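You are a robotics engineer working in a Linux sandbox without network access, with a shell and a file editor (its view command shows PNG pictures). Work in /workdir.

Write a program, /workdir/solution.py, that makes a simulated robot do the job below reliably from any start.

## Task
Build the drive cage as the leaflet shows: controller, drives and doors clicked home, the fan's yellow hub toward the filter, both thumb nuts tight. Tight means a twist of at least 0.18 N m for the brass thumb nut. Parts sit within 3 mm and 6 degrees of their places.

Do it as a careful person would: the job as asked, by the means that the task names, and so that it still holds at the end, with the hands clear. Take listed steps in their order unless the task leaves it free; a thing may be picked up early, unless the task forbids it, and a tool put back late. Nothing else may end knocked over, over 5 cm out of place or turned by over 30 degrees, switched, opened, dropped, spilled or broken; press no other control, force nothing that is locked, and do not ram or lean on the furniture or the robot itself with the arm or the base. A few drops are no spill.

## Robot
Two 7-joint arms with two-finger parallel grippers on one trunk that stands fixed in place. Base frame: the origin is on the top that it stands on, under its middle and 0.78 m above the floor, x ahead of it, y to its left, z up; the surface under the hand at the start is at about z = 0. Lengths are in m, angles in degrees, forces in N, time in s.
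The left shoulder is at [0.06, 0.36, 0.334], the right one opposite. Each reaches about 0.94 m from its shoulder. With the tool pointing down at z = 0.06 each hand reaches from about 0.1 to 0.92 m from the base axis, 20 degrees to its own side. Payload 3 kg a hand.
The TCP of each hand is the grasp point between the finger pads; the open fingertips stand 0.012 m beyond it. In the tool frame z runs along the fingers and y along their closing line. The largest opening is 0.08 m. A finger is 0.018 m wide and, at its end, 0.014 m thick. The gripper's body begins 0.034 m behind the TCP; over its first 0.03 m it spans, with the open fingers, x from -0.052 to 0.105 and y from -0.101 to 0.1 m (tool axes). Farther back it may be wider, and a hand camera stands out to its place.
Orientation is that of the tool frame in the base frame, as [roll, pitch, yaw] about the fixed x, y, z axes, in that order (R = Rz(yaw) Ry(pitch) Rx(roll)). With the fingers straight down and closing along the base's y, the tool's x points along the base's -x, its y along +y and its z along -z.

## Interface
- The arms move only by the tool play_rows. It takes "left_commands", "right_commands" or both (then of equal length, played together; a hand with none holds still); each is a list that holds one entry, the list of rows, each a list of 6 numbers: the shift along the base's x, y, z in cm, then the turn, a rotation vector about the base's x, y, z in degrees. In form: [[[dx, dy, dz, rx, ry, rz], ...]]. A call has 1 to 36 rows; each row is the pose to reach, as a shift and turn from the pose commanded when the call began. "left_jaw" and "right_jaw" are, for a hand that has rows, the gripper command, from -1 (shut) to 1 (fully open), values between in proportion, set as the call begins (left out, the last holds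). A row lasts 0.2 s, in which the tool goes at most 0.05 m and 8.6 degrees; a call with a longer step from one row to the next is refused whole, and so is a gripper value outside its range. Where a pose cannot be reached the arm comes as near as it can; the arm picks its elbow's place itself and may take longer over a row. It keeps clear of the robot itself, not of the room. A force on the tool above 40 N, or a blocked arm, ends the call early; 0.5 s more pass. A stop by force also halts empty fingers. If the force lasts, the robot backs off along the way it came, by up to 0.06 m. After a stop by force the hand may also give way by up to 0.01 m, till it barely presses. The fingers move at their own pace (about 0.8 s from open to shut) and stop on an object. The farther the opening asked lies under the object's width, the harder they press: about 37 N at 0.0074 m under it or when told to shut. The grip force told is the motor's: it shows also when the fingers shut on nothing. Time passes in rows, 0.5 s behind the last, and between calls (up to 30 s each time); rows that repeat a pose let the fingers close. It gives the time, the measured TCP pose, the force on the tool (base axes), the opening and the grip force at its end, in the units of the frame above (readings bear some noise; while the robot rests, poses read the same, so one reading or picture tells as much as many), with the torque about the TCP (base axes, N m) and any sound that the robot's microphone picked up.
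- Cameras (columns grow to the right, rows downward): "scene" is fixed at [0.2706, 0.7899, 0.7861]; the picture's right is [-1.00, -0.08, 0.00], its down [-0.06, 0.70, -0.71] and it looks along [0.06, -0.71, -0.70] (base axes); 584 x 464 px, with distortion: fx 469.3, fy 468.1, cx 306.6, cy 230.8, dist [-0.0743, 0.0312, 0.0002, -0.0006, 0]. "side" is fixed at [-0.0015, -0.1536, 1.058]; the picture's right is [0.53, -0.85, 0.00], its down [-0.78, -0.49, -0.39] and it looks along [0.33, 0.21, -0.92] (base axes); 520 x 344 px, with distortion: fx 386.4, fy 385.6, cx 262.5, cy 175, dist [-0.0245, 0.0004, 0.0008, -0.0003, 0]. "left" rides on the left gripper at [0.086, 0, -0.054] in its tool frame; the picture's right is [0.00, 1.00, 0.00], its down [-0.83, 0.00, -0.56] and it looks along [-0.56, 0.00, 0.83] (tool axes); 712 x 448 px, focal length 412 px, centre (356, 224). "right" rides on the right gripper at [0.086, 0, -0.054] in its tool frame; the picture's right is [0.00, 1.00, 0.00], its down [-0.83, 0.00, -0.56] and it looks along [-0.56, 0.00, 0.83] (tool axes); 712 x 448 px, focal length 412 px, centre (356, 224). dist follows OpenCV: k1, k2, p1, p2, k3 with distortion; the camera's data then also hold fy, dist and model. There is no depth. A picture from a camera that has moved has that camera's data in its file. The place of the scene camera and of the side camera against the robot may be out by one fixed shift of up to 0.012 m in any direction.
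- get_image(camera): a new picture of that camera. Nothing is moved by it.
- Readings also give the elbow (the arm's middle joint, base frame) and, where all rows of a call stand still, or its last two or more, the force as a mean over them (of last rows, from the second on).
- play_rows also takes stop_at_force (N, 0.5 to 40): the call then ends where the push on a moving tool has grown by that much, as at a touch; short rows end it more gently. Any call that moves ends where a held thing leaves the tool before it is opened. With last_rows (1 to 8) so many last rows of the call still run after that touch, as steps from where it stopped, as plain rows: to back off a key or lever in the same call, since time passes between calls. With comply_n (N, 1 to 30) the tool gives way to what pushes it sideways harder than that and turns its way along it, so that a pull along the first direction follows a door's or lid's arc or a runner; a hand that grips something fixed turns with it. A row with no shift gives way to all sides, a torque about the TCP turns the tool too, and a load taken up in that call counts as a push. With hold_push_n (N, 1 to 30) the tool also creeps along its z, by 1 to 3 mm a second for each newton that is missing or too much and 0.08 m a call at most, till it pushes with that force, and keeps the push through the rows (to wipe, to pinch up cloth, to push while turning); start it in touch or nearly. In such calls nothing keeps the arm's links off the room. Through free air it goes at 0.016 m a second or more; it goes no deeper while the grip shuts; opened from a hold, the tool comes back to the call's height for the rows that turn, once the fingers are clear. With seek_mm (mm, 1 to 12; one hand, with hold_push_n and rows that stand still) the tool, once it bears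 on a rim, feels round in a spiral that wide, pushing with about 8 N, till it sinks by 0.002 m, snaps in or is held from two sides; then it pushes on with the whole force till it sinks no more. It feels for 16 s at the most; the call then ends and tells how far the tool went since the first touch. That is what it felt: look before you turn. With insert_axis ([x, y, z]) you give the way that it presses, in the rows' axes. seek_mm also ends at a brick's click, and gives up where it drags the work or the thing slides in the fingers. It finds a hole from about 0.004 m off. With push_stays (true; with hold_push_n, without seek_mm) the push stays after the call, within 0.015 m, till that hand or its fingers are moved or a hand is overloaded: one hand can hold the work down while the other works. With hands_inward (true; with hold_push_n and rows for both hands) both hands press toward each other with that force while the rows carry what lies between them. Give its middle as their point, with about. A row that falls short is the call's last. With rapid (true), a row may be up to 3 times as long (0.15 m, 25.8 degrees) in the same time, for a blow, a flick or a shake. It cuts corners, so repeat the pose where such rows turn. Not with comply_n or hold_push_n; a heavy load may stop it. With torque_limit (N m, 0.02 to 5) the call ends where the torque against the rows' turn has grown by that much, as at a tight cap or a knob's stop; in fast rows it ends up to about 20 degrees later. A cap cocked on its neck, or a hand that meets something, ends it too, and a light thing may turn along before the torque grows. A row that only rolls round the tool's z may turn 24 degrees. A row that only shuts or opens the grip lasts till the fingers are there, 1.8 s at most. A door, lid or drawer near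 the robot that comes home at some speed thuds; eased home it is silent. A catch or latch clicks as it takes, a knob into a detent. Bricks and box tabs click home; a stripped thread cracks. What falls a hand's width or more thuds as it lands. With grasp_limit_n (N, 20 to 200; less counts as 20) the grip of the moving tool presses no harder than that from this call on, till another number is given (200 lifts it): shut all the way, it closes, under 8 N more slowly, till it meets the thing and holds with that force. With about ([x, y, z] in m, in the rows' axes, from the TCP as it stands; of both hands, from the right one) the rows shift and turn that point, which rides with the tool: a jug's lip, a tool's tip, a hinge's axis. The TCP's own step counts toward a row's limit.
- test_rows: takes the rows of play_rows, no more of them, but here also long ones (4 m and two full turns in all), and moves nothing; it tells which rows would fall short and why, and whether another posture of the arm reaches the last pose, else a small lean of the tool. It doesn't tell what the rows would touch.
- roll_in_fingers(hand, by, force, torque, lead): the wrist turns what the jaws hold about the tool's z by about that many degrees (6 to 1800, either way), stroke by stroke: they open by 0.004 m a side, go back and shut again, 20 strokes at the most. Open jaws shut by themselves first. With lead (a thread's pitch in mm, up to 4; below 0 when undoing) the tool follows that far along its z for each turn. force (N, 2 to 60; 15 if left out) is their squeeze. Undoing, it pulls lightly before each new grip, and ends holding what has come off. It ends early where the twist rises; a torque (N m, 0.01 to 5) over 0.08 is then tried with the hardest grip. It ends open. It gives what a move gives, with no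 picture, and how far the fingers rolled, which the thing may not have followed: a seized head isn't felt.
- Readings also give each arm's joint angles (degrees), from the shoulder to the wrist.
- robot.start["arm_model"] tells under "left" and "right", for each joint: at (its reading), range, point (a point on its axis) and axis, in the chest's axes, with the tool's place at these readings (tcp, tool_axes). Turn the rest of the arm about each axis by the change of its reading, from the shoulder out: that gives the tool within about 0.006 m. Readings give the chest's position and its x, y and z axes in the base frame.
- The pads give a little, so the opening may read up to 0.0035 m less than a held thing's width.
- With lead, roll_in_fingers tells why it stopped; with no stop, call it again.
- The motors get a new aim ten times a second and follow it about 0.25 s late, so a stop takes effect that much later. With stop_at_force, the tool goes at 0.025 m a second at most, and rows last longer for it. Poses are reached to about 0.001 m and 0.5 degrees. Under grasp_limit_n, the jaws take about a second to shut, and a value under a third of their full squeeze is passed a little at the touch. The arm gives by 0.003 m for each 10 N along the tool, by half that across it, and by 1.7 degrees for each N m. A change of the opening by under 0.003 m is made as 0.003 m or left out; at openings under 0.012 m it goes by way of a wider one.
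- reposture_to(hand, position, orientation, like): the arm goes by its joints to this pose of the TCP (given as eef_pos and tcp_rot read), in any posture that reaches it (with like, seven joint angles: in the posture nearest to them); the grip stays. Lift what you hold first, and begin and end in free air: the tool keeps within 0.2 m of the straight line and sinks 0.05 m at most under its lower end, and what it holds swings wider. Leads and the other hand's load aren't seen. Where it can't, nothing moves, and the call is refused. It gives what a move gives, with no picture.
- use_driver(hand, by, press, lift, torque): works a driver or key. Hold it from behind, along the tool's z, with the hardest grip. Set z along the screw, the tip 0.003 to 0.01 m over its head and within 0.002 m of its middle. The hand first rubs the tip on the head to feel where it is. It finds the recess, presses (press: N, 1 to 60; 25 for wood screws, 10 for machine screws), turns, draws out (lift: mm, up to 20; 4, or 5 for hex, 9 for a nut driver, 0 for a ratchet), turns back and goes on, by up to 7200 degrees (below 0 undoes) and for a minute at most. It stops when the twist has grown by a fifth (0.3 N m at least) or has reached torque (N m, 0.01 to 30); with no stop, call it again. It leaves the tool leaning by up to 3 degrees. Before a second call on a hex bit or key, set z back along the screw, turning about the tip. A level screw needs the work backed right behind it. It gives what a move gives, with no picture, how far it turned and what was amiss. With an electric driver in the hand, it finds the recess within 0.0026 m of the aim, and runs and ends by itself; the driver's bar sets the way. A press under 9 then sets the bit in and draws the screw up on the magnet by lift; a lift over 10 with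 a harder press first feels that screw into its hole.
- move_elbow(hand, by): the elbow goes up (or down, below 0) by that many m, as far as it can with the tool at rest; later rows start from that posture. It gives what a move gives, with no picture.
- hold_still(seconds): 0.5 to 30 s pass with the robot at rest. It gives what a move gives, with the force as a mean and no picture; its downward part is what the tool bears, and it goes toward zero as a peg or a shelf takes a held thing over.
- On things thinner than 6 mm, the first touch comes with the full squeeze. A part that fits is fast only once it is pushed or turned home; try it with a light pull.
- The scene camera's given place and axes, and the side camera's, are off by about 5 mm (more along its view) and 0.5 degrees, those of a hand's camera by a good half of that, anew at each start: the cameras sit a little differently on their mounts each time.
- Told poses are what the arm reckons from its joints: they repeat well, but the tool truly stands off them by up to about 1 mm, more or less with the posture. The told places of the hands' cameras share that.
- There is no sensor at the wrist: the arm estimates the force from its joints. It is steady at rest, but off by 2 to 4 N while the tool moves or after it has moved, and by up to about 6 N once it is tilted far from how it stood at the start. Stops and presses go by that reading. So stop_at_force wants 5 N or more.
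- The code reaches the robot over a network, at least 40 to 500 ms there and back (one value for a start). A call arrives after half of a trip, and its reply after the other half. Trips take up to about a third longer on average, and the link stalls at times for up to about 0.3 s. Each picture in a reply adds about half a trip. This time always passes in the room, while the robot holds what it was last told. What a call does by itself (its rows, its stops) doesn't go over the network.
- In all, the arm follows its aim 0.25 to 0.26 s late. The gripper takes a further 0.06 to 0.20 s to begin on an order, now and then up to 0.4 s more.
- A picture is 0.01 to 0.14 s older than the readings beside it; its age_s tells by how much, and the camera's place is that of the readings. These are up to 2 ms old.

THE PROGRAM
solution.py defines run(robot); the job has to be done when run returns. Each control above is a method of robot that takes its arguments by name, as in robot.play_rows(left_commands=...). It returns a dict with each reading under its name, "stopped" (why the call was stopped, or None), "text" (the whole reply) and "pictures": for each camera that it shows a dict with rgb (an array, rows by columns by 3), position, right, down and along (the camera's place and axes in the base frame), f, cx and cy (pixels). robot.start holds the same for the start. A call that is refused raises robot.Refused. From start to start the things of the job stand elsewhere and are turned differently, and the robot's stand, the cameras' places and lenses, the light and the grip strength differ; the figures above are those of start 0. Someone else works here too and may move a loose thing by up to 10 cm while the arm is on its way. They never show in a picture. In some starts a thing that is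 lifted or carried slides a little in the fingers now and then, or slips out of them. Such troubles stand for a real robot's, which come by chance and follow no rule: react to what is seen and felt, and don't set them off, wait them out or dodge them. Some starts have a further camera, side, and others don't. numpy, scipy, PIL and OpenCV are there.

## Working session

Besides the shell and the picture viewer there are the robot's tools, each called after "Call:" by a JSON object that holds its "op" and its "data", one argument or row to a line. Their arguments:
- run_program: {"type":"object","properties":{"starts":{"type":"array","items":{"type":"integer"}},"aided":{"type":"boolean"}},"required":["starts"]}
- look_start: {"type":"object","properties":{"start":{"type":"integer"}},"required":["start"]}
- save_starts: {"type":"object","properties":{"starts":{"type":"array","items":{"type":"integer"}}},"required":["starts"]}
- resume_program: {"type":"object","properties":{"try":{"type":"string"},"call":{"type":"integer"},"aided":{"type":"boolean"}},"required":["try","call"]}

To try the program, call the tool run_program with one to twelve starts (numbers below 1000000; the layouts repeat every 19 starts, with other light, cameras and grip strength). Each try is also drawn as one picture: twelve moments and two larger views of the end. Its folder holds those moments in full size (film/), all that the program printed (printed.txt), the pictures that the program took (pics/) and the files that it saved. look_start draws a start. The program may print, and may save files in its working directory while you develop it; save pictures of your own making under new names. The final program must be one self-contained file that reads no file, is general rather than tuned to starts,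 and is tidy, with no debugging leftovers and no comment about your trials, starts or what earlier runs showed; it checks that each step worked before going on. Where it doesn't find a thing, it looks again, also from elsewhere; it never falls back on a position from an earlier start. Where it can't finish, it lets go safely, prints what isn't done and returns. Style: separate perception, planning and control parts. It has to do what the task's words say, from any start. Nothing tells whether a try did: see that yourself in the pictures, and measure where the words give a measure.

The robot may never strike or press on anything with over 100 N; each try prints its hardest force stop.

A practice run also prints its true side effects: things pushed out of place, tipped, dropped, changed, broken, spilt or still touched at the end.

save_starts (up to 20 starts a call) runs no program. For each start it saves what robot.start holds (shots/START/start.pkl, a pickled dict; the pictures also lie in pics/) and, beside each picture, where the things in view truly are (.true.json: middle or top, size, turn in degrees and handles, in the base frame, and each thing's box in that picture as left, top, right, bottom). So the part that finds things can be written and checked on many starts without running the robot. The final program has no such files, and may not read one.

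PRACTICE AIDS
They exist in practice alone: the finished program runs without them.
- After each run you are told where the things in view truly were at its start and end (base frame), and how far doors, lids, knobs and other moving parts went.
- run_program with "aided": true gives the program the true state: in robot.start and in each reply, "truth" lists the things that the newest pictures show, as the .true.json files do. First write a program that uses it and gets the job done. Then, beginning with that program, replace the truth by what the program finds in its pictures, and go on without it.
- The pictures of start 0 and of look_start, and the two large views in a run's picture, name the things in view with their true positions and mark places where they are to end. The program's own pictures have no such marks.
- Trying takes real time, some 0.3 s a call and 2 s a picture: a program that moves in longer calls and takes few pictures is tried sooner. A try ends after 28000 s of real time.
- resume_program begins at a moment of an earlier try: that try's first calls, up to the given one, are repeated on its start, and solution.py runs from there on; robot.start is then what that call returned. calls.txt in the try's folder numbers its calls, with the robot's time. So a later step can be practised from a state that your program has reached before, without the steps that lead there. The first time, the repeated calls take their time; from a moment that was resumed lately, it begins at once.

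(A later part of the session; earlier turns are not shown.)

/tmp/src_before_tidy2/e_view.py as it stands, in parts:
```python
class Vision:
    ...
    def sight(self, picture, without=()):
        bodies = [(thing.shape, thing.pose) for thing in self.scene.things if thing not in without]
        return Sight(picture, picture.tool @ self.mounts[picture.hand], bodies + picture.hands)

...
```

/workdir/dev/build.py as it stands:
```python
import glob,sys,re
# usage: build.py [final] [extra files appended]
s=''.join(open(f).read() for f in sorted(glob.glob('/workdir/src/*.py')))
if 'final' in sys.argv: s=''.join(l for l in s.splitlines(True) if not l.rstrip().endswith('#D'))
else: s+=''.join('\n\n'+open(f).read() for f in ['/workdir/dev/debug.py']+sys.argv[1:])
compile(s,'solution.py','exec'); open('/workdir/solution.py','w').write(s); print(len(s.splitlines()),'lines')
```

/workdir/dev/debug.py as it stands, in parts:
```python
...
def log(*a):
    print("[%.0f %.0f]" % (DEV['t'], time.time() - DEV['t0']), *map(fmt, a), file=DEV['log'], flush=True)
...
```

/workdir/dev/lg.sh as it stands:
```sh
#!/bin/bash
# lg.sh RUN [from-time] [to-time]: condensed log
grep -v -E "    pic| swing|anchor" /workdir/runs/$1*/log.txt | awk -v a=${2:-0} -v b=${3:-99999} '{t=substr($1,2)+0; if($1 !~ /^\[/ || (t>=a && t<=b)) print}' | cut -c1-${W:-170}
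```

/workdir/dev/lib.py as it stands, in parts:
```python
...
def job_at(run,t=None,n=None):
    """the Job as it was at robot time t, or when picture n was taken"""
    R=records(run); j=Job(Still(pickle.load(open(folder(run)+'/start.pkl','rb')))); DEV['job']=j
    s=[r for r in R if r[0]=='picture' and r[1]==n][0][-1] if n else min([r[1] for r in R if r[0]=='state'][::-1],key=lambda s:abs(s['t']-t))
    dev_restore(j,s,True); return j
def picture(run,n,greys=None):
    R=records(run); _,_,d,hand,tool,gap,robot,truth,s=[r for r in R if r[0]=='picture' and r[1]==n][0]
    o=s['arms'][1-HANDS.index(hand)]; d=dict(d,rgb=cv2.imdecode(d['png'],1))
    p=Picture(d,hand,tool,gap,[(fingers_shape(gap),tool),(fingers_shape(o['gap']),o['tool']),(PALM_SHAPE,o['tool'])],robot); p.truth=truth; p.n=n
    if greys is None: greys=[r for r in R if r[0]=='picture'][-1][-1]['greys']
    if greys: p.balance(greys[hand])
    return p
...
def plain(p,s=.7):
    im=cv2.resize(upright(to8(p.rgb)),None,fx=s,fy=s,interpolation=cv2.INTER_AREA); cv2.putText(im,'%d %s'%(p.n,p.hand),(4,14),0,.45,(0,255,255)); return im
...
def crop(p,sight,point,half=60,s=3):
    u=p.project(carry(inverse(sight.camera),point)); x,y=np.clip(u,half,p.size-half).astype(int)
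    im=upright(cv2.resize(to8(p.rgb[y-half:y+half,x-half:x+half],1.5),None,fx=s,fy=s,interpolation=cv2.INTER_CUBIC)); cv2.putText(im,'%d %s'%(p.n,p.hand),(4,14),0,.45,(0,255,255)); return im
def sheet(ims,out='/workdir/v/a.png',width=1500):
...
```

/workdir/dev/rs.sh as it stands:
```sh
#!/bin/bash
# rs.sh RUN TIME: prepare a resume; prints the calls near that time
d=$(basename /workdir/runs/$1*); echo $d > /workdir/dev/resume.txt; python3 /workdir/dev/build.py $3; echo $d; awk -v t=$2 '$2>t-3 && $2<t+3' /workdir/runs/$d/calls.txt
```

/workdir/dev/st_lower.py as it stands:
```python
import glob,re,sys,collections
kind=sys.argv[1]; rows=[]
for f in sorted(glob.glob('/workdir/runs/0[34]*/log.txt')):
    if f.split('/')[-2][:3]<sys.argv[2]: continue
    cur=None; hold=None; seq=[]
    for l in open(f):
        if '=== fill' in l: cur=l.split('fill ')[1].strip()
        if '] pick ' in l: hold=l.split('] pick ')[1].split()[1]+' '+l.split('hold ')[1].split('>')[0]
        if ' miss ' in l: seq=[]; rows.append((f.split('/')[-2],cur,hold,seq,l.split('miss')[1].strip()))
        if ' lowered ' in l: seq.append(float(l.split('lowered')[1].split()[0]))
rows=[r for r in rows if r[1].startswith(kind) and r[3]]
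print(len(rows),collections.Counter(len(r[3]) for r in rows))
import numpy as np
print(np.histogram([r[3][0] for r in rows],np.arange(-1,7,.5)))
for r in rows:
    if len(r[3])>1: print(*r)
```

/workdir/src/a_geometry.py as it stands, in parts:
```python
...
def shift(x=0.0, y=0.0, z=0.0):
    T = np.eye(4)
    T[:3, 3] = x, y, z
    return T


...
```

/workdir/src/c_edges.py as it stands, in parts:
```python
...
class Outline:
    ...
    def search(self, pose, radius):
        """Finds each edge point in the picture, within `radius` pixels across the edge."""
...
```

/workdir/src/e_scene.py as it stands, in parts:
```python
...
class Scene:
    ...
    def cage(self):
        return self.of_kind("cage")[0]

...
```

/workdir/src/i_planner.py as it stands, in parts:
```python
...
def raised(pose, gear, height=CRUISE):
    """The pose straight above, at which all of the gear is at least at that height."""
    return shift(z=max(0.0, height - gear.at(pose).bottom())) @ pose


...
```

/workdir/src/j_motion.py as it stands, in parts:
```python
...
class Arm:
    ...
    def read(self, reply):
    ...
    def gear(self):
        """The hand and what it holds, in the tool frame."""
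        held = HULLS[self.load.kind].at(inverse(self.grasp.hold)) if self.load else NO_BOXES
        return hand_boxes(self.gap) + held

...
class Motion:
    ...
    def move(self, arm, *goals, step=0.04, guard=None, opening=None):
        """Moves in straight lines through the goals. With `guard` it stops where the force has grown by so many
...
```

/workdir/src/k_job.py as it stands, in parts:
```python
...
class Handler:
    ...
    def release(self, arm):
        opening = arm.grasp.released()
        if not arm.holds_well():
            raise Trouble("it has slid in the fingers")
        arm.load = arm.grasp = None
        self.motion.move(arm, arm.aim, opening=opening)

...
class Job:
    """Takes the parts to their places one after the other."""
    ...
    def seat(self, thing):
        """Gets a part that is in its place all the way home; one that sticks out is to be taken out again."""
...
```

```bash
cd /workdir && cat > /tmp/st2.py <<'EOF'
import glob,re,collections,numpy as np
G=collections.defaultdict(list)
for f in sorted(glob.glob('/workdir/runs/0[34]*/log.txt')):
    if f.split('/')[-2][:3]<'036': continue
    cur=hold=tr=None; first=False
    for l in open(f):
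        if '=== fill' in l: cur=l.split('fill ')[1].strip()
        if '] pick ' in l:
            r=l.split('hold ')[1].split('>')[0].split('|')[1].split(); hold=(l.split('] pick ')[1].split()[1],round(float(r[1])),abs(round(float(r[2]))))
        if 'truth door err' in l:
            m=re.search(r'err \[(.*)\] yaw (\S+) tilt (\S+)',l); tr=[float(x) for x in m.group(1).split()]+[float(m.group(2))+90]
        if ' miss ' in l: first=True; ms=[float(x) for x in re.sub('[<|>]',' ',l.split('miss')[1]).split()]
        if ' lowered ' in l and first and cur.startswith('door') and tr:
            first=False; G[hold].append([tr[1],-tr[0],tr[3]-ms[6],float(l.split('lowered')[1].split()[0])]); tr=None
np.set_printoptions(precision=2,suppress=True)
for k,v in sorted(G.items()):
    v=np.array(v); print(k,len(v),'true-est cage x, y, yaw, height: mean',v.mean(0),'sd',v.std(0))
EOF
python3 /tmp/st2.py; cat dev/t_held.py
```

```text
('left', -15, 180) 28 true-est cage x, y, yaw, height: mean [-0.06  0.14  0.31  2.14] sd [0.44 0.44 0.36 0.99]
('left', 0, 180) 2 true-est cage x, y, yaw, height: mean [-0.65  0.1   0.3   2.29] sd [0.05 0.3  0.1  1.1 ]
('left', 15, 0) 11 true-est cage x, y, yaw, height: mean [0.95 0.49 0.98 3.1 ] sd [0.3  0.4  0.31 0.92]
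('right', -15, 0) 2 true-est cage x, y, yaw, height: mean [ 0.4   0.05 -0.2   1.24] sd [0.4  0.15 0.1  0.17]
('right', -15, 180) 1 true-est cage x, y, yaw, height: mean [-0.5   0.    0.1   0.81] sd [0. 0. 0. 0.]
('right', 0, 0) 6 true-est cage x, y, yaw, height: mean [ 0.58  0.1  -0.17  1.31] sd [0.64 0.3  0.12 0.19]
('right', 15, 0) 52 true-est cage x, y, yaw, height: mean [ 0.31  0.25 -0.46  1.88] sd [0.47 0.37 0.39 0.83]
('right', 15, 180) 3 true-est cage x, y, yaw, height: mean [-0.57  0.33 -1.3   4.29] sd [0.53 0.5  0.22 1.09]
"""t_held.py RUN... [kind=..] : refits all held measurements; env SHOW=n,n draws"""
exec(open('/workdir/dev/lib.py').read())
DEV['log']=open('/dev/null','w'); kind=os.environ.get('KIND'); SHOW=eval(os.environ.get('SHOW','()')+',') if os.environ.get('SHOW') else None; ims=[]
for run in sys.argv[1:]:
    lines=[l for l in open(folder(run)+'/log.txt') if 'anchor' not in l]
    for i,l in enumerate(lines):
        if ' held ' in l and '!' not in l and 'TROUBLE' not in l:
            ns=[]; k=i-1
            while ' pic ' in lines[k] and len(ns)<2: ns.insert(0,int(lines[k].split()[-2])); k-=1
            if SHOW and ns[0] not in SHOW: continue
            j=job_at(run,n=ns[0]); arm=[a for a in j.arms if a.load][0]; th=arm.load
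            if kind and th.kind!=kind: continue
            ps=[picture(run,n) for n in ns]; sights=[j.vision.anchored(p,[th]) if len(ps)>1 else j.vision.sight(p,[th]) for p in ps]
            f=j.vision.held_pose(th,arm.tool,sights,True)
            print(run,ns,th.kind,'%.2f %d'%(f.support,f.count),'in tool',fmt(inverse(arm.tool)@f.pose),'step',fmt(inverse(th.pose)@f.pose),nearest_truth(Thing(th.kind,f.pose),ps[-1].truth),flush=True)
            if SHOW:
                for o in f.outlines: ims.append(show([o],[f.pose],s=3 if o.sight.picture.hand!=arm.hand else 1.5,pad=30))
    _R.clear()
if SHOW: sheet(ims)
```

```bash
cd /workdir && cat > dev/x_release.py <<'EOF'
def _b(self):
    arm = next(a for a in self.arms if a.load); thing = arm.load; place = self.places[self.done]
    self.clicks_before = self.motion.clicks
    log("at", arm.tool, thing.pose)
    self.handler.release(arm)
    thing.pose, thing.place = self.scene.cage.pose @ place.pose, place
    self.motion.move(arm, shift(z=0.02) @ arm.aim, step=0.01)
    self.motion.move(arm, raised(arm.aim, arm.gear()))
    self.seat(thing)
    raise SystemExit
Job.build = _b
Job.finish = lambda self: None
EOF
dev/rs.sh 044_start28 640 dev/x_release.py; awk '$2>655 && $2<667' runs/044_start28/calls.txt
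```

```text
3154 lines
044_start28
365 637.1 s play_rows
366 638.2 s play_rows
367 639.2 s play_rows
368 640.3 s play_rows
369 641.3 s play_rows
370 642.5 s play_rows
379 656.0 s play_rows
380 656.2 s get_image
381 656.3 s get_image
382 657.8 s play_rows
383 659.1 s play_rows
384 660.1 s play_rows
385 661.2 s play_rows
386 662.2 s play_rows
387 663.4 s play_rows
388 664.4 s play_rows
389 665.7 s play_rows
```

Call:
{"op": "resume_program", "data": {
  "try": "044_start28",
  "call": 368,
  "aided": true
}}

```text
start 28: the program ran to its end; ended at 661 s after 14 calls; force stops 0; side effects: none; picture: runs/045_start28/film.png
truly, at the start (base frame, m): cage fan middle [0.231, -0.291, 0.043], turned -87.0 degrees; dust filter middle [0.361, 0.409, 0.072], turned -98.0 degrees; lock bar middle [0.36, -0.205, 0.019], turned -90.0 degrees; slim drive middle [0.338, 0.255, 0.058], turned -98.0 degrees; slim drive middle [0.343, 0.285, 0.058], turned -98.0 degrees; slim drive middle [0.347, 0.314, 0.058], turned -98.0 degrees; slim drive middle [0.351, 0.344, 0.058], turned -98.0 degrees; bay door middle [0.134, -0.098, 0.011], turned 0.0 degrees; bay door middle [0.388, 0.1, 0.011], turned 51.0 degrees; bay door middle [0.433, -0.225, 0.011], turned 87.0 degrees; bay door middle [0.131, -0.023, 0.011], turned -60.0 degrees; brass thumb nut middle [0.464, -0.175, 0.007], turned 111.0 degrees; brass thumb nut middle [0.397, -0.028, 0.007], turned 98.0 degrees; controller board middle [0.356, 0.373, 0.063], turned -98.0 degrees; drive cage leaflet middle [0.557, 0.077, 0.133], turned -93.0 degrees; drive rest middle [0.35, 0.332, 0.014], turned -98.0 degrees
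truly, at the end (base frame, m): cage fan middle [0.24, 0.028, 0.097], turned -90.0 degrees; dust filter middle [0.241, 0.0, 0.084], turned -90.0 degrees; lock bar middle [0.36, -0.205, 0.019], turned -90.0 degrees; slim drive middle [0.24, 0.082, 0.07], turned -90.0 degrees; slim drive middle [0.24, 0.058, 0.07], turned -90.0 degrees; slim drive middle [0.24, 0.106, 0.07], turned -90.0 degrees; slim drive middle [0.24, 0.13, 0.07], turned -90.0 degrees; bay door middle [0.134, -0.098, 0.011], turned 0.0 degrees; bay door middle [0.24, 0.13, 0.136], turned -90.0 degrees; bay door middle [0.24, 0.106, 0.136], turned -90.0 degrees; bay door middle [0.131, -0.023, 0.011], turned -60.0 degrees; brass thumb nut middle [0.464, -0.175, 0.007], turned 111.0 degrees; brass thumb nut middle [0.397, -0.028, 0.007], turned 98.0 degrees; controller board middle [0.24, 0.153, 0.075], turned -90.0 degrees; drive cage frame middle [0.24, 0.08, 0.083], turned -90.0 degrees; drive rest middle [0.35, 0.332, 0.014], turned -98.0 degrees
real time 237 s, robot 661 s, 4 pictures
```

Call:
{"op": "resume_program", "data": {
  "try": "044_start28",
  "call": 387,
  "aided": true
}}

```text
start 28: the program ran to its end; ended at 713 s after 30 calls; force stops 0; side effects: none; picture: runs/046_start28/film.png
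truly, at the start (base frame, m): cage fan middle [0.231, -0.291, 0.043], turned -87.0 degrees; dust filter middle [0.361, 0.409, 0.072], turned -98.0 degrees; lock bar middle [0.36, -0.205, 0.019], turned -90.0 degrees; slim drive middle [0.338, 0.255, 0.058], turned -98.0 degrees; slim drive middle [0.343, 0.285, 0.058], turned -98.0 degrees; slim drive middle [0.347, 0.314, 0.058], turned -98.0 degrees; slim drive middle [0.351, 0.344, 0.058], turned -98.0 degrees; bay door middle [0.134, -0.098, 0.011], turned 0.0 degrees; bay door middle [0.388, 0.1, 0.011], turned 51.0 degrees; bay door middle [0.433, -0.225, 0.011], turned 87.0 degrees; bay door middle [0.131, -0.023, 0.011], turned -60.0 degrees; brass thumb nut middle [0.464, -0.175, 0.007], turned 111.0 degrees; brass thumb nut middle [0.397, -0.028, 0.007], turned 98.0 degrees; controller board middle [0.356, 0.373, 0.063], turned -98.0 degrees; drive cage leaflet middle [0.557, 0.077, 0.133], turned -93.0 degrees; drive rest middle [0.35, 0.332, 0.014], turned -98.0 degrees
truly, at the end (base frame, m): cage fan middle [0.241, 0.028, 0.097], turned -90.0 degrees; dust filter middle [0.241, 0.0, 0.084], turned -90.0 degrees; lock bar middle [0.36, -0.205, 0.019], turned -90.0 degrees; slim drive middle [0.24, 0.082, 0.07], turned -90.0 degrees; slim drive middle [0.24, 0.058, 0.07], turned -90.0 degrees; slim drive middle [0.24, 0.106, 0.07], turned -90.0 degrees; slim drive middle [0.24, 0.13, 0.07], turned -90.0 degrees; bay door middle [0.134, -0.098, 0.011], turned 0.0 degrees; bay door middle [0.24, 0.13, 0.136], turned -90.0 degrees; bay door middle [0.242, 0.103, 0.139], turned -86.0 degrees; bay door middle [0.131, -0.023, 0.011], turned -60.0 degrees; brass thumb nut middle [0.464, -0.175, 0.007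], turned 111.0 degrees; brass thumb nut middle [0.397, -0.028, 0.007], turned 98.0 degrees; controller board middle [0.24, 0.153, 0.075], turned -90.0 degrees; drive cage frame middle [0.24, 0.08, 0.083], turned -90.0 degrees; drive rest middle [0.35, 0.332, 0.014], turned -98.0 degrees
real time 33 s, robot 713 s, 6 pictures
```

```bash
cd /workdir && W=170 dev/lg.sh 045_start28; W=170 dev/lg.sh 046_start28; cat > /tmp/v1.py <<'EOF'
exec(open('/workdir/dev/lib.py').read())
run='046_start28'; ims=[]
for n in (1,2,3,4,5,6):
    j=job_at(run,n=n); p=picture(run,n); pl=j.places[j.done]
    s=j.vision.sight(p); ims.append(crop(p,s,(j.scene.cage.pose@pl.pose)[:3,3],half=120,s=2))
sheet(ims)
EOF
cp runs/044_start28/start.pkl runs/046_start28/start.pkl; OMP_NUM_THREADS=1 python3 /tmp/v1.py
```

```text
[640 228] resumed at 640.30 640.30
[640 228] at <222.8 102.6 156.7|179.3 15.8 -89.4> <240.5 103.8 140.2|0.5 0.0 -89.9>
[644 231]  check (0.7441186848635236, 166) <-0.4 0.3 0.9|-0.3 0.5 0.4>
[644 231]       truth door err [-0.2 -0.1 -0.7] yaw -90.0 tilt 0
[658 235]    ! play_rows stopped in row 14 (right hand): FORCE (line) {'heard': 'snap'} [ 1.   0.3 -1.6] [ 0.7 -0.2  2.2]
[658 235]  pressed 20.00 -0.18 [ 0.7 -0.2  2.2] 1
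[661 237]  check (0.9283903251504866, 125) <-0.1 0.1 -0.2|-0.5 0.9 0.4>
[661 237]       truth door err [-0.2 -0.1  0.3] yaw -90.0 tilt 0
[663 13] resumed at 663.40 663.40
[663 13] at <222.8 100.9 156.8|179.3 14.3 -88.9> <240.6 102.7 141.6|0.8 0.4 -89.5>
[667 15]  check (0.6336855773041282, 159) <0.9 0.3 2.1|-3.8 0.6 2.0>
[667 15]       truth door err [-1.2  1.9 -2.7] yaw -86.0 tilt 5
[681 20]    ! play_rows stopped in row 12 (right hand): FORCE (line)  [ 1.1  0.2 -1. ] [1.2 2.1 1.7]
[681 20]  pressed 20.00 5.92 [1.2 2.1 1.7] 0
[685 21]    ! play_rows stopped in row 15 (right hand): FORCE (line)  [ 1.   0.1 -1. ] [1.4 1.7 1.9]
[685 21]  pressed 27.00 5.02 [1.4 1.7 1.9] 0
[690 23]    ! play_rows stopped in row 18 (right hand): FORCE (line)  [ 1.1 -0.3 -1.3] [0.5 0.6 3.9]
[690 23]  pressed 33.00 5.22 [0.5 0.6 3.9] 0
[693 26]  check (0.9153017973221026, 124) <1.7 0.9 2.7|-4.7 1.4 3.7>
[693 26]       truth door err [-1.2  1.9 -2.7] yaw -86.0 tilt 5
[700 27]    ! play_rows stopped in row 12 (right hand): FORCE (line)  [ 0.9 -0.5 -0.9] [0.1 2.6 3.1]
[700 27]  pressed 20.00 5.02 [0.1 2.6 3.1] 0
[704 29]    ! play_rows stopped in row 16 (right hand): FORCE (line)  [ 0.9 -0.6 -1.2] [2.  0.7 2.6]
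[704 29]  pressed 27.00 5.02 [2.  0.7 2.6] 0
[710 31]    ! play_rows stopped in row 20 (right hand): FORCE (line)  [ 0.5 -0.6 -0.9] [ 1.4  2.4 -1. ]
[710 31]  pressed 33.00 2.72 [ 1.4  2.4 -1. ] 0
[713 33]  check (0.671809368275379, 95) <0.7 1.3 0.2|-2.1 0.5 2.9>
[713 33]       truth door err [-2.2  2.9 -2.7] yaw -86.0 tilt 5
```

View /workdir/v/a.png

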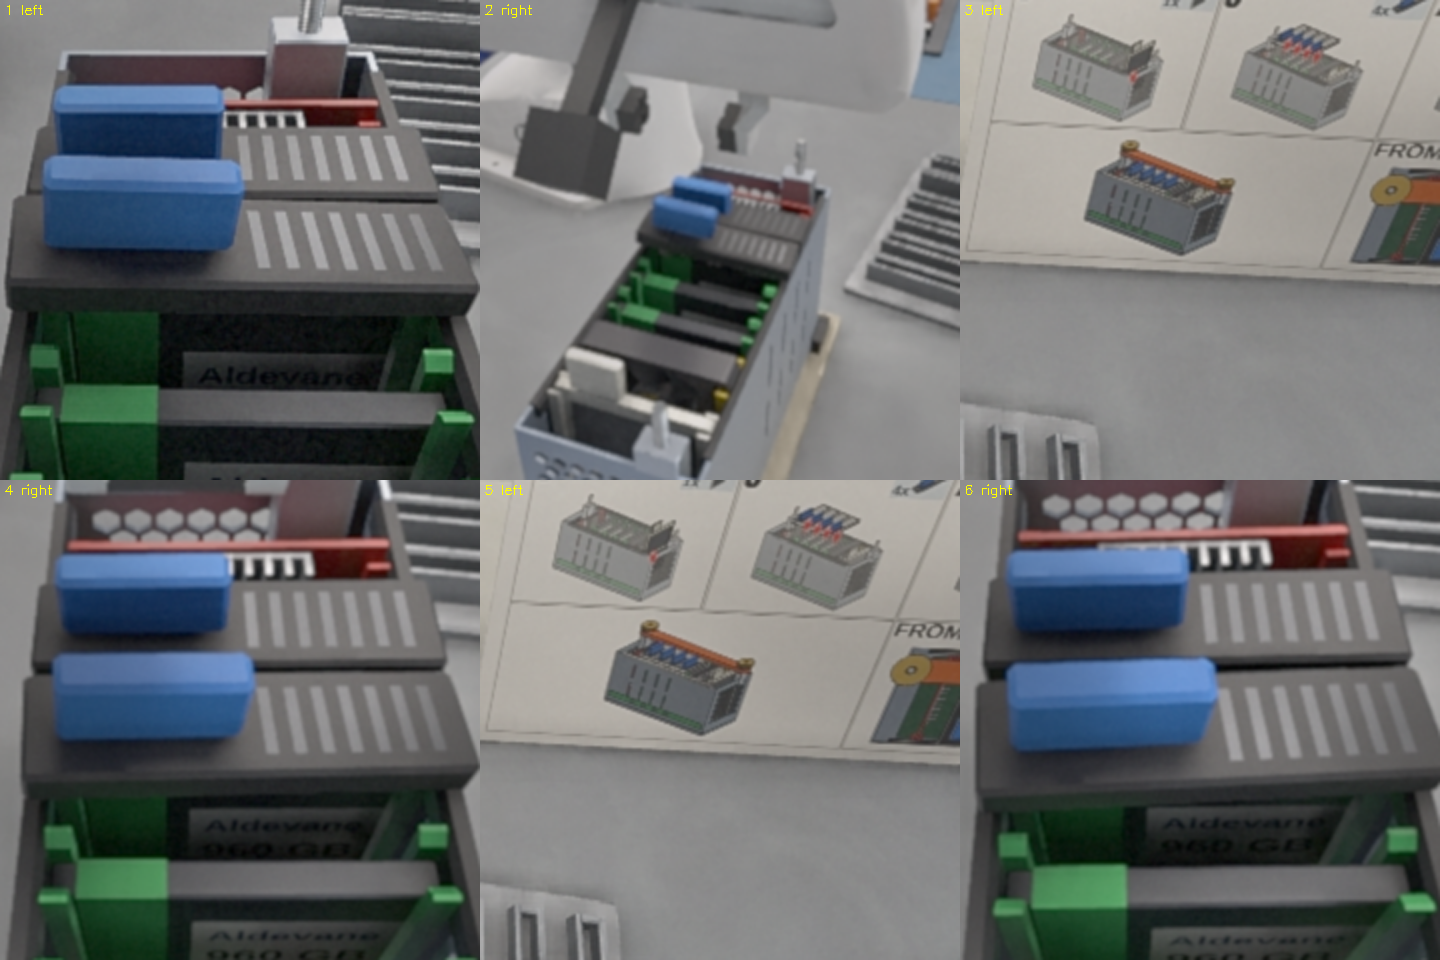

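```bash
cd /workdir && cat > /tmp/st3.py <<'EOF'
import glob,re,collections,numpy as np
F=collections.defaultdict(list); S=collections.defaultdict(list); noclick=[]
for f in sorted(glob.glob('/workdir/runs/0[34]*/log.txt')):
    if not '036'<=f.split('/')[-2][:3]<='044': continue
    cur=None; snaps=0; last=None
    for l in list(open(f))+['=== fill end 0']:
        if '=== fill' in l:
            new=l.split('fill ')[1].strip()
            if new!=cur:
                if cur and last is not None:
                    S[cur.split()[0]].append(last)
                    if not snaps and cur.split()[0] in('door','drive','controller'): noclick.append((f,cur))
                snaps=0; last=None
            cur=new
        snaps+='snap' in l or 'click' in l
        if ' pressed ' in l:
            w=l.split('pressed')[1].split(); F[cur.split()[0],int(w[-1])>0].append(float(w[1]))
        if ' check (' in l: last=[float(x) for x in re.sub('[<|>]',' ',l.split(')')[1]).split()]
np.set_printoptions(precision=1,suppress=True,linewidth=150)
for k,v in sorted(F.items()): print('felt',k,len(v),np.percentile(v,[0,5,50,95,100]))
for k,v in sorted(S.items()): v=np.array(v); print('seen',k,len(v),'min',v.min(0),'max',v.max(0))
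print(noclick)
EOF
python3 /tmp/st3.py; for k in controller drive fan filter bar nut; do echo $k; python3 dev/st_lower.py $k 038 | grep -v "array\|^  " | cut -c1-170; done
```

```text
felt ('controller', False) 26 [1.6 1.8 2.  2.3 2.4]
felt ('controller', True) 35 [0.5 0.5 0.9 1.1 1.2]
felt ('door', False) 1 [0.8 0.8 0.8 0.8 0.8]
felt ('door', True) 115 [-0.7 -0.6 -0.3  0.   0.5]
felt ('drive', False) 1 [2. 2. 2. 2. 2.]
felt ('drive', True) 133 [0.3 0.5 0.8 1.1 1.6]
seen bar 31 min [-0.8 -0.6 -0.3 -0.5 -1.1 -0.4] max [0.4 0.6 2.1 0.9 0.5 0.4]
seen controller 35 min [-0.4 -1.1 -0.8 -0.6 -0.5 -0.5] max [0.8 0.9 1.7 0.5 0.3 0.4]
seen door 124 min [-0.6  0.  -0.7 -0.9 -1.1 -1.2] max [0.5 0.6 1.2 0.5 1.2 1. ]
seen drive 133 min [-0.6 -0.7  0.4 -1.  -0.6 -0.8] max [0.8 0.4 2.8 0.3 0.7 0.7]
seen fan 32 min [-0.3 -0.3  0.5 -2.3 -0.5 -0.4] max [0.4 0.9 1.4 1.8 0.7 0.4]
seen filter 30 min [-0.4 -0.3  0.3 -0.1 -0.2 -0.5] max [0.3 1.1 0.9 0.9 0.4 0.3]
seen nut 60 min [-0.7 -0.4 -0.8 -1.3 -1.  -0.4] max [0.6 0.6 1.7 1.  0.9 0.5]
[]
controller
28 Counter({1: 28})
drive
106 Counter({1: 102, 4: 4})
038_start37 drive -50.00 left <0.0 0.0 43.0|-180.0 0.0 -90.0 [109.37, 109.47, 109.16, 108.97] 1.01 <0.6 0.4 -0.6|0.1 -0.0 -0.2>
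038_start37 drive -50.00 left <0.0 0.0 43.0|-180.0 0.0 -90.0 [110.23, 109.83, 109.93, 109.83] 1.01 <-0.1 0.6 -0.5|-0.2 0.2 -0.2>
038_start37 drive -50.00 left <0.0 0.0 43.0|180.0 0.0 90.0 [107.26, 107.04, 106.94, 106.94] 0.46 <0.2 0.2 -0.2|-0.0 -0.0 0.3>
038_start37 drive -50.00 left <0.0 0.0 43.0|180.0 0.0 90.0 [107.72, 107.43, 107.33, 107.13] 1.03 <0.2 0.5 -0.7|0.2 -0.1 -0.1>
fan
26 Counter({1: 25, 2: 1})
043_start20 fan 52.00 left <0.0 0.0 30.0|-180.0 -12.0 -90.0 [63.83, 4.73] 0.74 <-0.1 0.1 -0.3|-0.2 -0.4 0.2>
filter
26 Counter({1: 25, 4: 1})
043_start20 filter 80.00 left <0.0 -16.0 58.0|-180.0 -12.0 -90.0 [105.93, 106.39, 106.08, 6.48] 0.89 <0.4 0.5 0.1|0.2 -0.1 0.1>
bar
26 Counter({1: 25, 3: 1})
039_start47 bar 0.00 left <-38.0 0.0 4.0|180.0 0.0 0.0 [19.97, 21.37, 6.57] 0.57 <0.0 -0.2 0.4|-0.1 -0.1 -0.0>
nut
61 Counter({1: 50, 4: 11})
042_start47 nut 100.00 right <0.0 0.0 7.5|180.0 0.0 -150.0 [15.71, 15.51, 15.51, 15.51] 0.26 <-0.1 0.2 -0.0|0.0 0.1 0.1>
042_start47 nut 100.00 right <0.0 0.0 7.5|180.0 0.0 -150.0 [15.74, 15.44, 15.34, 15.24] 1.03 <-0.1 0.0 -0.9|-0.3 0.5 0.1>
042_start47 nut 100.00 right <0.0 0.0 7.5|180.0 0.0 -150.0 [15.27, 15.17, 15.27, 15.07] 0.54 <-0.4 -0.1 -0.2|0.3 0.0 0.1>
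042_start47 nut 100.00 right <0.0 0.0 7.5|180.0 0.0 -150.0 [15.95, 15.55, 15.95, 15.95] 0.30 <0.1 0.2 0.0|-0.2 0.4 -0.0>
042_start47 nut 100.00 right <0.0 0.0 7.5|180.0 0.0 180.0 [15.13, 15.13, 15.33, 15.13] 0.65 <0.3 0.4 -0.2|-0.2 -0.1 -0.2>
042_start47 nut 100.00 right <0.0 0.0 7.5|180.0 0.0 180.0 [15.33, 14.93, 15.33, 15.53] 0.32 <0.1 0.0 -0.3|0.1 0.0 -0.1>
042_start47 nut 100.00 right <0.0 0.0 7.5|180.0 0.0 180.0 [15.05, 15.25, 15.05, 15.35] 0.60 <0.1 0.2 -0.4|0.3 0.7 -0.0>
042_start47 nut 100.00 right <0.0 0.0 7.5|180.0 0.0 180.0 [15.66, 15.56, 15.76, 15.66] 0.50 <-0.3 0.2 -0.3|0.1 0.3 -0.1>
042_start47 nut 100.00 right <0.0 0.0 7.5|180.0 0.0 180.0 [15.78, 15.78, 15.78, 15.78] 0.58 <-0.2 0.5 0.1|-0.1 -0.2 0.0>
042_start47 nut 100.00 right <0.0 0.0 7.5|180.0 0.0 180.0 [15.54, 15.54, 15.44, 15.44] 1.03 <-0.5 -0.1 -0.8|0.1 0.4 -0.0>
042_start47 nut 100.00 right <0.0 0.0 7.5|180.0 0.0 180.0 [15.33, 15.33, 15.23, 15.33] 1.12 <-0.7 0.8 0.1|0.3 0.2 -0.1>
```

```bash
cd /workdir && ls -d runs/04[0-2]*; W=170 dev/lg.sh 042_start47 | head -42; cat runs/042_start47/printed.txt | uniq -c
```

```text
runs/040_start42
runs/041_start42
runs/042_start47
[2363 679] resumed at 2363.20 2363.20
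[2363 679] === fill nut 100.00
[2363 680] pick nut right <463.9 -174.9 6.5|-0.0 0.1 -9.3> hold <1.1 0.9 8.5|-180.0 14.1 -140.7> 0.04
[2365 680]    ! play_rows  {'heard': 'thud'} [ 0.2  0.8 -0.1] [1.3 0.7 0.5]
[2367 681] track nut 0.94 73 <0.1 0.2 0.0|0.1 -0.0 0.0>
[2367 681]       truth nut err [ 0.1  0.3 -0.5] yaw 124.0 tilt 0
[2373 683] track nut 0.91 142 <0.1 -0.1 0.0|-0.0 0.0 1.0>
[2373 683]       truth nut err [ 0.2  0.3 -0.4] yaw 124.0 tilt 0
[2379 684]  grip 0.00 25.60 [ 1.   1.6 -0.4]
[2381 685] TROUBLE the fingers didn't close on it
[2381 685] === fill nut 100.00
[2385 686] pick nut right <464.2 -174.7 6.6|0.0 0.1 -9.3> hold <-0.2 1.4 8.5|179.9 -14.0 99.3> 0.04
[2389 687] track nut 1.00 54 <0.2 -0.5 -0.1|-0.1 -0.1 4.3>
[2389 687]       truth nut err [ 0.3 -0.2 -0.5] yaw 124.0 tilt 0
[2395 689] track nut 0.96 128 <-0.1 -0.1 0.0|0.1 0.0 -2.0>
[2395 689]       truth nut err [ 0.1 -0.3 -0.5] yaw 124.0 tilt 0
[2401 691]  grip 24.40 25.60 [-0.2  0.1  2.9]
[2405 693] set down <510.0 -275.0 6.5|0.1 0.1 -9.3>
[2417 698] pick nut right <510.0 -275.0 6.5|0.1 0.1 -9.3> hold <0.0 0.0 7.5|180.0 0.0 120.0> 0.04
[2421 699] track nut 0.96 75 <0.1 0.2 -0.0|-0.0 -0.1 -4.8>
[2421 699]       truth nut err [ 0.1 -0.8 -0.5] yaw 124.0 tilt 0
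[2427 701] track nut 0.87 135 <-0.2 -0.1 0.0|0.0 0.0 0.1>
[2427 701]       truth nut err [-0.1 -0.9 -0.5] yaw 124.0 tilt 0
[2433 702]  grip 24.30 25.60 [1.3 1.9 1.2]
[2436 703]    ! play_rows stopped in row 4 (right hand): the held thing left the tool; the commanded pose is now the measured one  [-0.4  1.4  0.3] [1.4 0.5 1.2]
[2436 703] TROUBLE the right arm was stopped: stopped in row 4 (right hand): the held thing left the tool; the commanded pose is now the measured one
[2436 703] === fill nut 100.00
[2445 707] found nut 0.68 <492.0 -316.1 6.0|179.3 -0.5 -179.8>
[2445 707] track nut 0.99 146 <0.1 0.0 -0.5|0.7 -0.5 -1.0>
[2445 707]       truth nut err [-0.1 -1.1 -0.5] yaw 144.0 tilt 180
[2445 707] pick nut right <491.9 -316.1 6.5|180.0 -0.0 -178.8> hold <0.9 0.5 -9.6|0.0 -26.0 -148.8> 0.04
[2452 709] track nut 1.00 81 <0.8 0.6 -0.0|0.1 -0.1 1.0>
[2452 709]       truth nut err [-1.  -0.5 -0.5] yaw 144.0 tilt 180
[2458 711] track nut 1.00 147 <-0.2 0.1 -0.3|0.0 -0.2 3.2>
[2458 711]       truth nut err [-0.8 -0.4 -0.2] yaw 144.0 tilt 180
[2464 713]  grip 24.60 25.60 [0.6 0.9 2.6]
[2468 714] set down <510.0 -275.0 14.0|-115.0 56.1 8.8>
[2489 722] found nut 0.28 <511.6 -270.9 11.6|-2.0 0.2 -23.7>
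[2489 723] track nut 0.48 72 <-0.1 -0.1 -0.2|-1.9 -0.2 3.7>
[2496 727] track nut 0.37 62 <-0.8 0.1 3.0|3.9 0.1 -2.8>
[2504 732]   tumbled <514.9 -275.7 12.1|-93.5 36.6 29.0> 13.17 0.89 221 <514.9 -275.8 12.5|-90.3 41.3 29.2> 30.00
[2504 732]   tumbled <514.7 -276.0 13.1|91.4 63.7 -146.2> 13.03 0.90 223 <514.9 -275.8 12.5|90.2 66.1 -150.2> 30.00
      1 nut: the fingers didn't close on it
      1 nut: the right arm was stopped: stopped in row 4 (right hand): the held thing left the tool; the commanded pose is now the measured one
      2 nut: it caught on the way in
      1 nut: the right arm was stopped: stopped in row 6 (right hand): the held thing left the tool; the commanded pose is now the measured one
      9 nut: it caught on the way in
      1 Stopped: the nut doesn't go into its place
      1 Not done: nut
      1 real time 970 s, robot 3023 s, 90 pictures
```

```bash
cd /workdir && W=150 dev/lg.sh 042_start47 2504 2680 | grep -v "FORCE\|tumbled" | head -50; grep -n "def settle" -A16 src/e_scene.py | head -5; cat dev/t_flip.py | head -20
```

```text
[2504 732] fallen nut <511.5 -271.1 11.5|-3.9 0.1 -20.1> (0.8964811402271999, 223, np.float64(0.13026418739753698)) <514.9 -275.8 12.5|90.2 66.1 -150.
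[2504 732]       truth nut err [-0.1 -0.8  0.5] yaw -150.0 tilt 90
[2504 732]       truth nut err [-0.1 -0.8  0.5] yaw -150.0 tilt 90
[2504 733] pick nut right <514.9 -275.8 12.5|90.2 66.1 -150.2> hold <-2.7 1.2 2.7|180.0 76.1 156.1> 0.04
[2510 734] track nut 0.92 47 <-1.8 1.0 -0.0|-0.4 0.3 0.7>
[2510 734]       truth nut err [-0.2 -0.9  2.5] yaw -150.0 tilt 90
[2516 736] track nut 0.93 113 <1.2 -0.7 0.3|-0.1 -0.6 -1.6>
[2516 736]       truth nut err [-0.2 -0.6  1.1] yaw -150.0 tilt 90
[2522 737]  grip 23.30 25.60 [0.8 0.9 2. ]
[2526 739] set down <510.0 -275.0 11.2|24.3 42.6 153.3>
[2546 747] found nut 0.81 <514.0 -281.4 6.6|0.3 1.1 1.0>
[2546 747] track nut 0.98 153 <0.1 -0.0 -0.0|-0.3 -1.0 2.0>
[2546 747]       truth nut err [ 0.1 -0.4 -0.5] yaw 142.0 tilt 0
[2546 747] pick nut right <514.1 -281.4 6.5|0.0 0.0 3.1> hold <0.0 0.0 7.5|180.0 0.0 -150.0> 0.04
[2550 748] track nut 0.89 65 <-0.3 0.4 -0.0|-0.0 -0.0 -6.0>
[2550 748]       truth nut err [-0.2 -0.  -0.5] yaw 142.0 tilt 0
[2557 750] track nut 0.86 134 <0.3 0.0 0.2|0.0 0.0 -5.6>
[2557 750]       truth nut err [ 0.   0.  -0.3] yaw 142.0 tilt 0
[2563 751]  grip 23.30 25.60 [-0.9  1.5  0.8]
[2572 756]  observer <262.5 149.9 325.6|-179.9 20.5 90.1>
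[2572 757]  held 0.73 45 <-0.4 -0.0 -0.0|-0.5 0.3 -0.1>
[2572 757]       truth nut err [-0.4 -0.   0.4] yaw 142.0 tilt 0
[2577 760]  held 0.66 40 <0.1 -0.1 -0.3|-0.1 -0.1 -0.0>
[2577 760]       truth nut err [0.  0.1 0. ] yaw 142.0 tilt 1
[2577 760]  miss 0.26 <-0.1 0.2 -0.0|0.0 0.1 0.1>
[2580 762]  lowered 15.71 5.00 -0.00 [ 2.1 -0.2  0.8]
[2582 763]  lowered 15.51 5.00 1.00 [ 2.7 -0.5  0.6]
[2585 764]  lowered 15.51 5.00 -1.00 [ 1.8 -0.1  1.3]
[2587 765]  lowered 15.51 5.00 -0.00 [2.3 0.1 2.1]
[2587 765] TROUBLE it caught on the way in
[2587 765] === fill nut 100.00
[2592 768]  observer <262.6 149.8 325.6|-179.9 20.5 90.2>
[2592 769]  held 0.75 46 <0.1 0.1 0.5|-0.1 0.2 -0.1>
[2592 769]       truth nut err [-0.1  0.5 -0.2] yaw 142.0 tilt 0
[2597 772]  held 0.63 37 <-0.3 -0.0 -0.5|-0.3 0.2 0.0>
[2597 772]       truth nut err [ 0.  -0.1  0.2] yaw 142.0 tilt 0
[2597 772]  miss 1.03 <-0.1 0.0 -0.9|-0.3 0.5 0.1>
[2600 773]  lowered 15.74 5.00 -0.00 [2.7 1.6 2.6]
[2603 774]  lowered 15.44 5.00 1.00 [2.  1.  3.1]
[2605 776]  lowered 15.34 5.00 -1.00 [1.4 1.4 3. ]
[2607 777]  lowered 15.24 5.00 -0.00 [0.1 1.3 2.5]
[2607 777] TROUBLE it caught on the way in
[2607 777] === fill nut 100.00
[2614 780] put away <510.0 -275.0 14.2|180.0 0.0 180.0>
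[2626 785] found nut 0.81 <509.7 -275.3 6.7|0.9 0.6 -14.8>
[2626 785] track nut 0.98 152 <0.1 -0.1 -0.2|-0.8 -0.6 -3.4>
[2626 785]       truth nut err [-0.3 -0.4 -0.5] yaw 112.0 tilt 0
[2626 785] pick nut right <509.7 -275.4 6.5|0.0 0.1 -18.3> hold <0.0 0.0 7.5|180.0 0.0 180.0> 0.04
[2630 786] track nut 0.93 72 <-0.1 0.1 -0.0|-0.0 -0.0 3.0>
[2630 786]       truth nut err [-0.3 -0.3 -0.5] yaw 112.0 tilt 0
65:def settle(kind, pose, sights, radii):
66-    """The best fit of a loose part near a pose. One that has it exactly in a stance is preferred."""
67-    def exact(near):
68-        starts = [*stances_near(kind, near), *(stances_near(kind, near @ turn("y", 180)) if kind == "nut" else ())]
69-        return max((fit_pose(SHAPES[kind], start, sights, (5, 5, 0.1, 0.2, 0.2, 5), radii) for start in starts),
exec(open('/workdir/dev/lib.py').read())
import re
for run in sys.argv[1:]:
    L=open(folder(run)+'/log.txt').read().splitlines(); out=[]
    for i,l in enumerate(L):
        if '] pick nut' in l:
            ns=[int(x.split()[3]) for x in L[i:i+14] if '    pic ' in x][:2]
            if len(ns)<2 or ns[1]!=ns[0]+1: continue
            p0=np.array([float(v) for v in re.search(r'<(\S+) (\S+) (\S+)\|',l).groups()])*MM
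            for k in (1,2):
                j=job_at(run,n=ns[k-1]); ps=[picture(run,n) for n in ns[:k]]
                c=[t for t in ps[-1].truth if t['name']=='brass thumb nut' and np.linalg.norm(t['centre']-p0)<.01]
                if not c: continue
                loose=[t for t in j.scene.of_kind('nut') if t.place is None]; nut=min(loose,key=lambda t:np.linalg.norm(t.pose[:3,3]-p0))
                S=[j.vision.sight(p,[nut]) for p in ps]; z=0.0065 if c[0]['centre'][2]<.01 else .0145
                f=[fit_pose(SHAPES['nut'],shift(*nut.pose[:2,3],z)@turn('y',a),S,(5,5,0.1,0.2,0.2,5),(8,4,3,2)).support for a in ((0,180) if c[0]['tilt']<90 else (180,0))]
                out.append('%.2f/%.2f%s'%(*f,'!!' if f[1]>f[0]-.03 else ''))
    print(run,*out); _R.clear()
```

```bash
cd /workdir && W=200 dev/lg.sh 042_start47 2576 2588; ls -la --time-style=full-iso runs/042_start47/log.txt runs/043_start20/log.txt dev/t_flip.py; diff <(sed -n '/^class Job/,/^def run/p' runs/042_start47/solution.py) <(sed -n '/^class Job/,/^def run/p' runs/043_start20/solution.py) | head -60; grep -n " pic " runs/042_start47/log.txt | awk -F'[][ ]' '$2>=2572 && $2<=2577'
```

```text
[2577 760]  held 0.66 40 <0.1 -0.1 -0.3|-0.1 -0.1 -0.0>
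[2577 760]       truth nut err [0.  0.1 0. ] yaw 142.0 tilt 1
[2577 760]  miss 0.26 <-0.1 0.2 -0.0|0.0 0.1 0.1>
[2580 762]    ! play_rows stopped in row 3 (right hand): FORCE (line)  [-0.6  1.3  0.2] [ 2.1 -0.2  0.8]
[2580 762]  lowered 15.71 5.00 -0.00 [ 2.1 -0.2  0.8]
[2582 763]    ! play_rows stopped in row 3 (right hand): FORCE (line)  [-0.6  1.3  0.2] [ 2.7 -0.5  0.6]
[2582 763]  lowered 15.51 5.00 1.00 [ 2.7 -0.5  0.6]
[2585 764]    ! play_rows stopped in row 2 (right hand): FORCE (line)  [-0.6  1.3  0.2] [ 1.8 -0.1  1.3]
[2585 764]  lowered 15.51 5.00 -1.00 [ 1.8 -0.1  1.3]
[2587 765]    ! play_rows stopped in row 2 (right hand): FORCE (line)  [-0.6  1.3  0.2] [2.3 0.1 2.1]
[2587 765]  lowered 15.51 5.00 -0.00 [2.3 0.1 2.1]
[2587 765] TROUBLE it caught on the way in
[2587 765] === fill nut 100.00
-rw-r--r-- 1 agent agent  1198 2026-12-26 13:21:02.270066749 +0000 dev/t_flip.py
-rw-r--r-- 1 agent agent 27089 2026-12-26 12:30:56.376557164 +0000 runs/042_start47/log.txt
-rw-r--r-- 1 agent agent 39852 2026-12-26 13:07:05.743039230 +0000 runs/043_start20/log.txt
108:[2572 756]     pic 23 right
109:[2572 757]     pic 24 left
114:[2577 759]     pic 25 right
115:[2577 760]     pic 26 left
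```

```bash
cd /workdir && cat > /tmp/v1.py <<'EOF'
exec(open('/workdir/dev/lib.py').read())
run='042_start47'; ims=[]
for n in (23,24,25,26):
    p=picture(run,n); ims.append(plain(p,1.0))
    if n==26:
        for t in p.truth: print(t['name'],t['centre'],t['yaw'],t['tilt'])
sheet(ims)
EOF
OMP_NUM_THREADS=1 python3 /tmp/v1.py
```

```text
cage fan [0.239, 0.016, 0.139] -83.0 84
dust filter [0.215, 0.084, 0.143] 58.0 107
lock bar [0.262, 0.081, 0.147] -90.0 4
slim drive [0.24, 0.082, 0.07] -90.0 0
slim drive [0.24, 0.058, 0.07] -90.0 0
slim drive [0.24, 0.13, 0.07] -90.0 0
slim drive [0.24, 0.106, 0.07] -90.0 0
bay door [0.383, 0.14, 0.013] -119.0 35
bay door [0.238, 0.142, 0.141] -90.0 10
bay door [0.531, 0.39, 0.01] -123.0 115
bay door [0.376, 0.122, 0.013] -120.0 35
brass thumb nut [0.262, -0.02, 0.17] 142.0 1
brass thumb nut [0.262, 0.18, 0.151] 97.0 0
controller board [0.24, 0.153, 0.075] -90.0 0
drive cage frame [0.24, 0.08, 0.083] -90.0 0
bay door rest [0.227, -0.213, 0.01] -87.0 0
```

View /workdir/v/a.png

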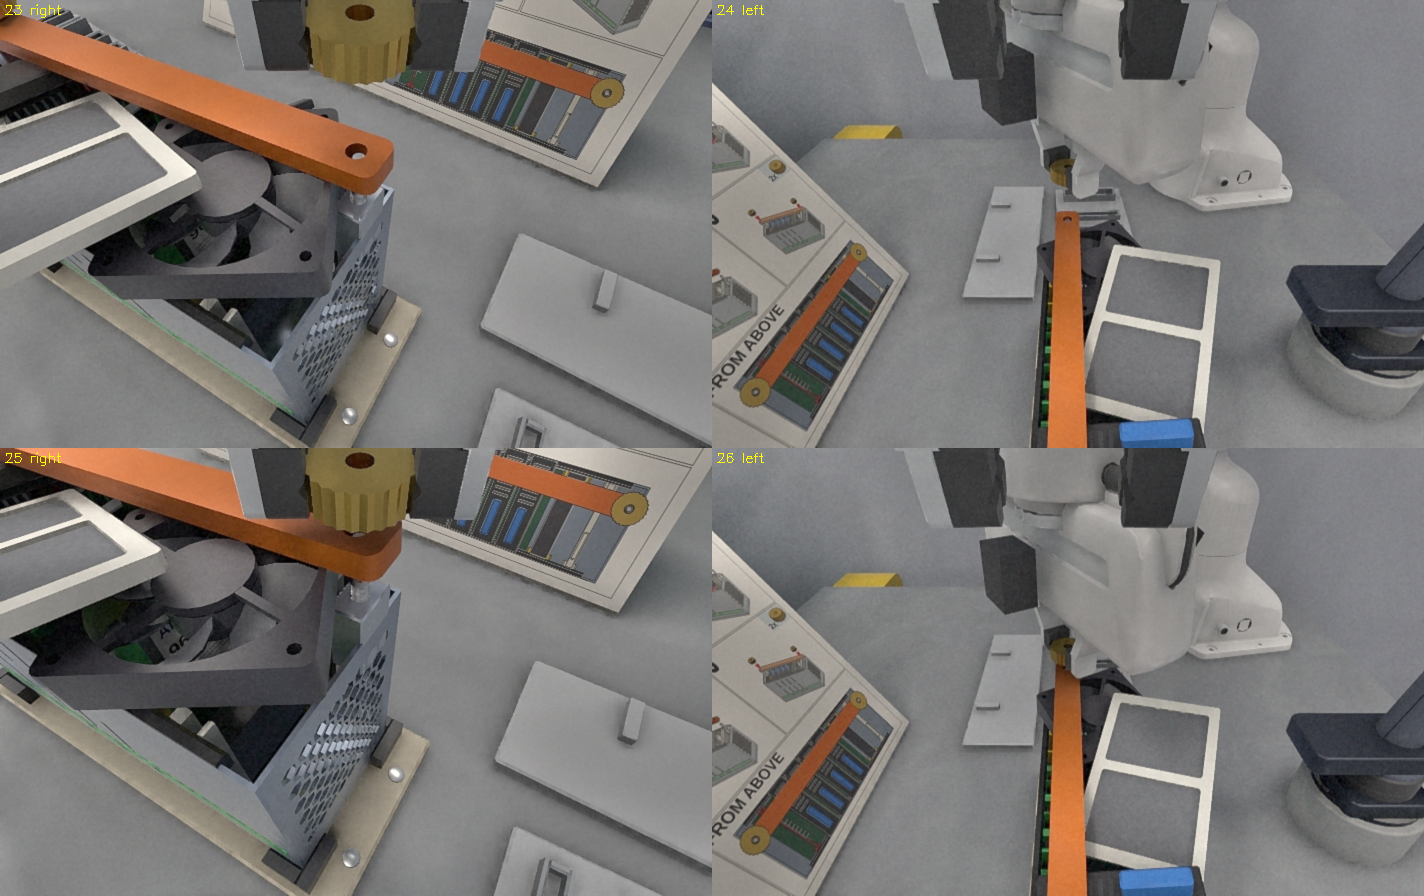

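```bash
cd /workdir && grep -A1 " check (" runs/039_start47/log.txt | grep "truth" | grep "fan\|filter\|bar\|door" | cut -c1-100
```

```text
[481 472]       truth fan err [ 0.1 -0.1 -0.5] yaw -90.0 tilt 0
[526 496]       truth filter err [ 0.1 -0.1 -0.5] yaw -90.0 tilt 0
[606 530]       truth door err [ 0.2 -0.1 -0.8] yaw -90.0 tilt 0
[622 535]       truth door err [ 0.2 -0.1  0.2] yaw -90.0 tilt 0
[1777 969]       truth door err [ 0.2 -0.1 -0.8] yaw -90.0 tilt 0
[1796 974]       truth door err [ 0.2 -0.1  0.2] yaw -90.0 tilt 0
[1924 1027]       truth door err [-0.9 -0.1 -0.8] yaw -90.0 tilt 0
[1937 1032]       truth door err [ 0.1 -0.1  0.2] yaw -90.0 tilt 0
[2067 1088]       truth door err [ 0.1 -0.1 -0.8] yaw -90.0 tilt 0
[2081 1093]       truth door err [ 0.1 -0.1  0.2] yaw -90.0 tilt 0
[2124 1107]       truth bar err [-0.9  0.9  0.3] yaw -90.0 tilt 0
```

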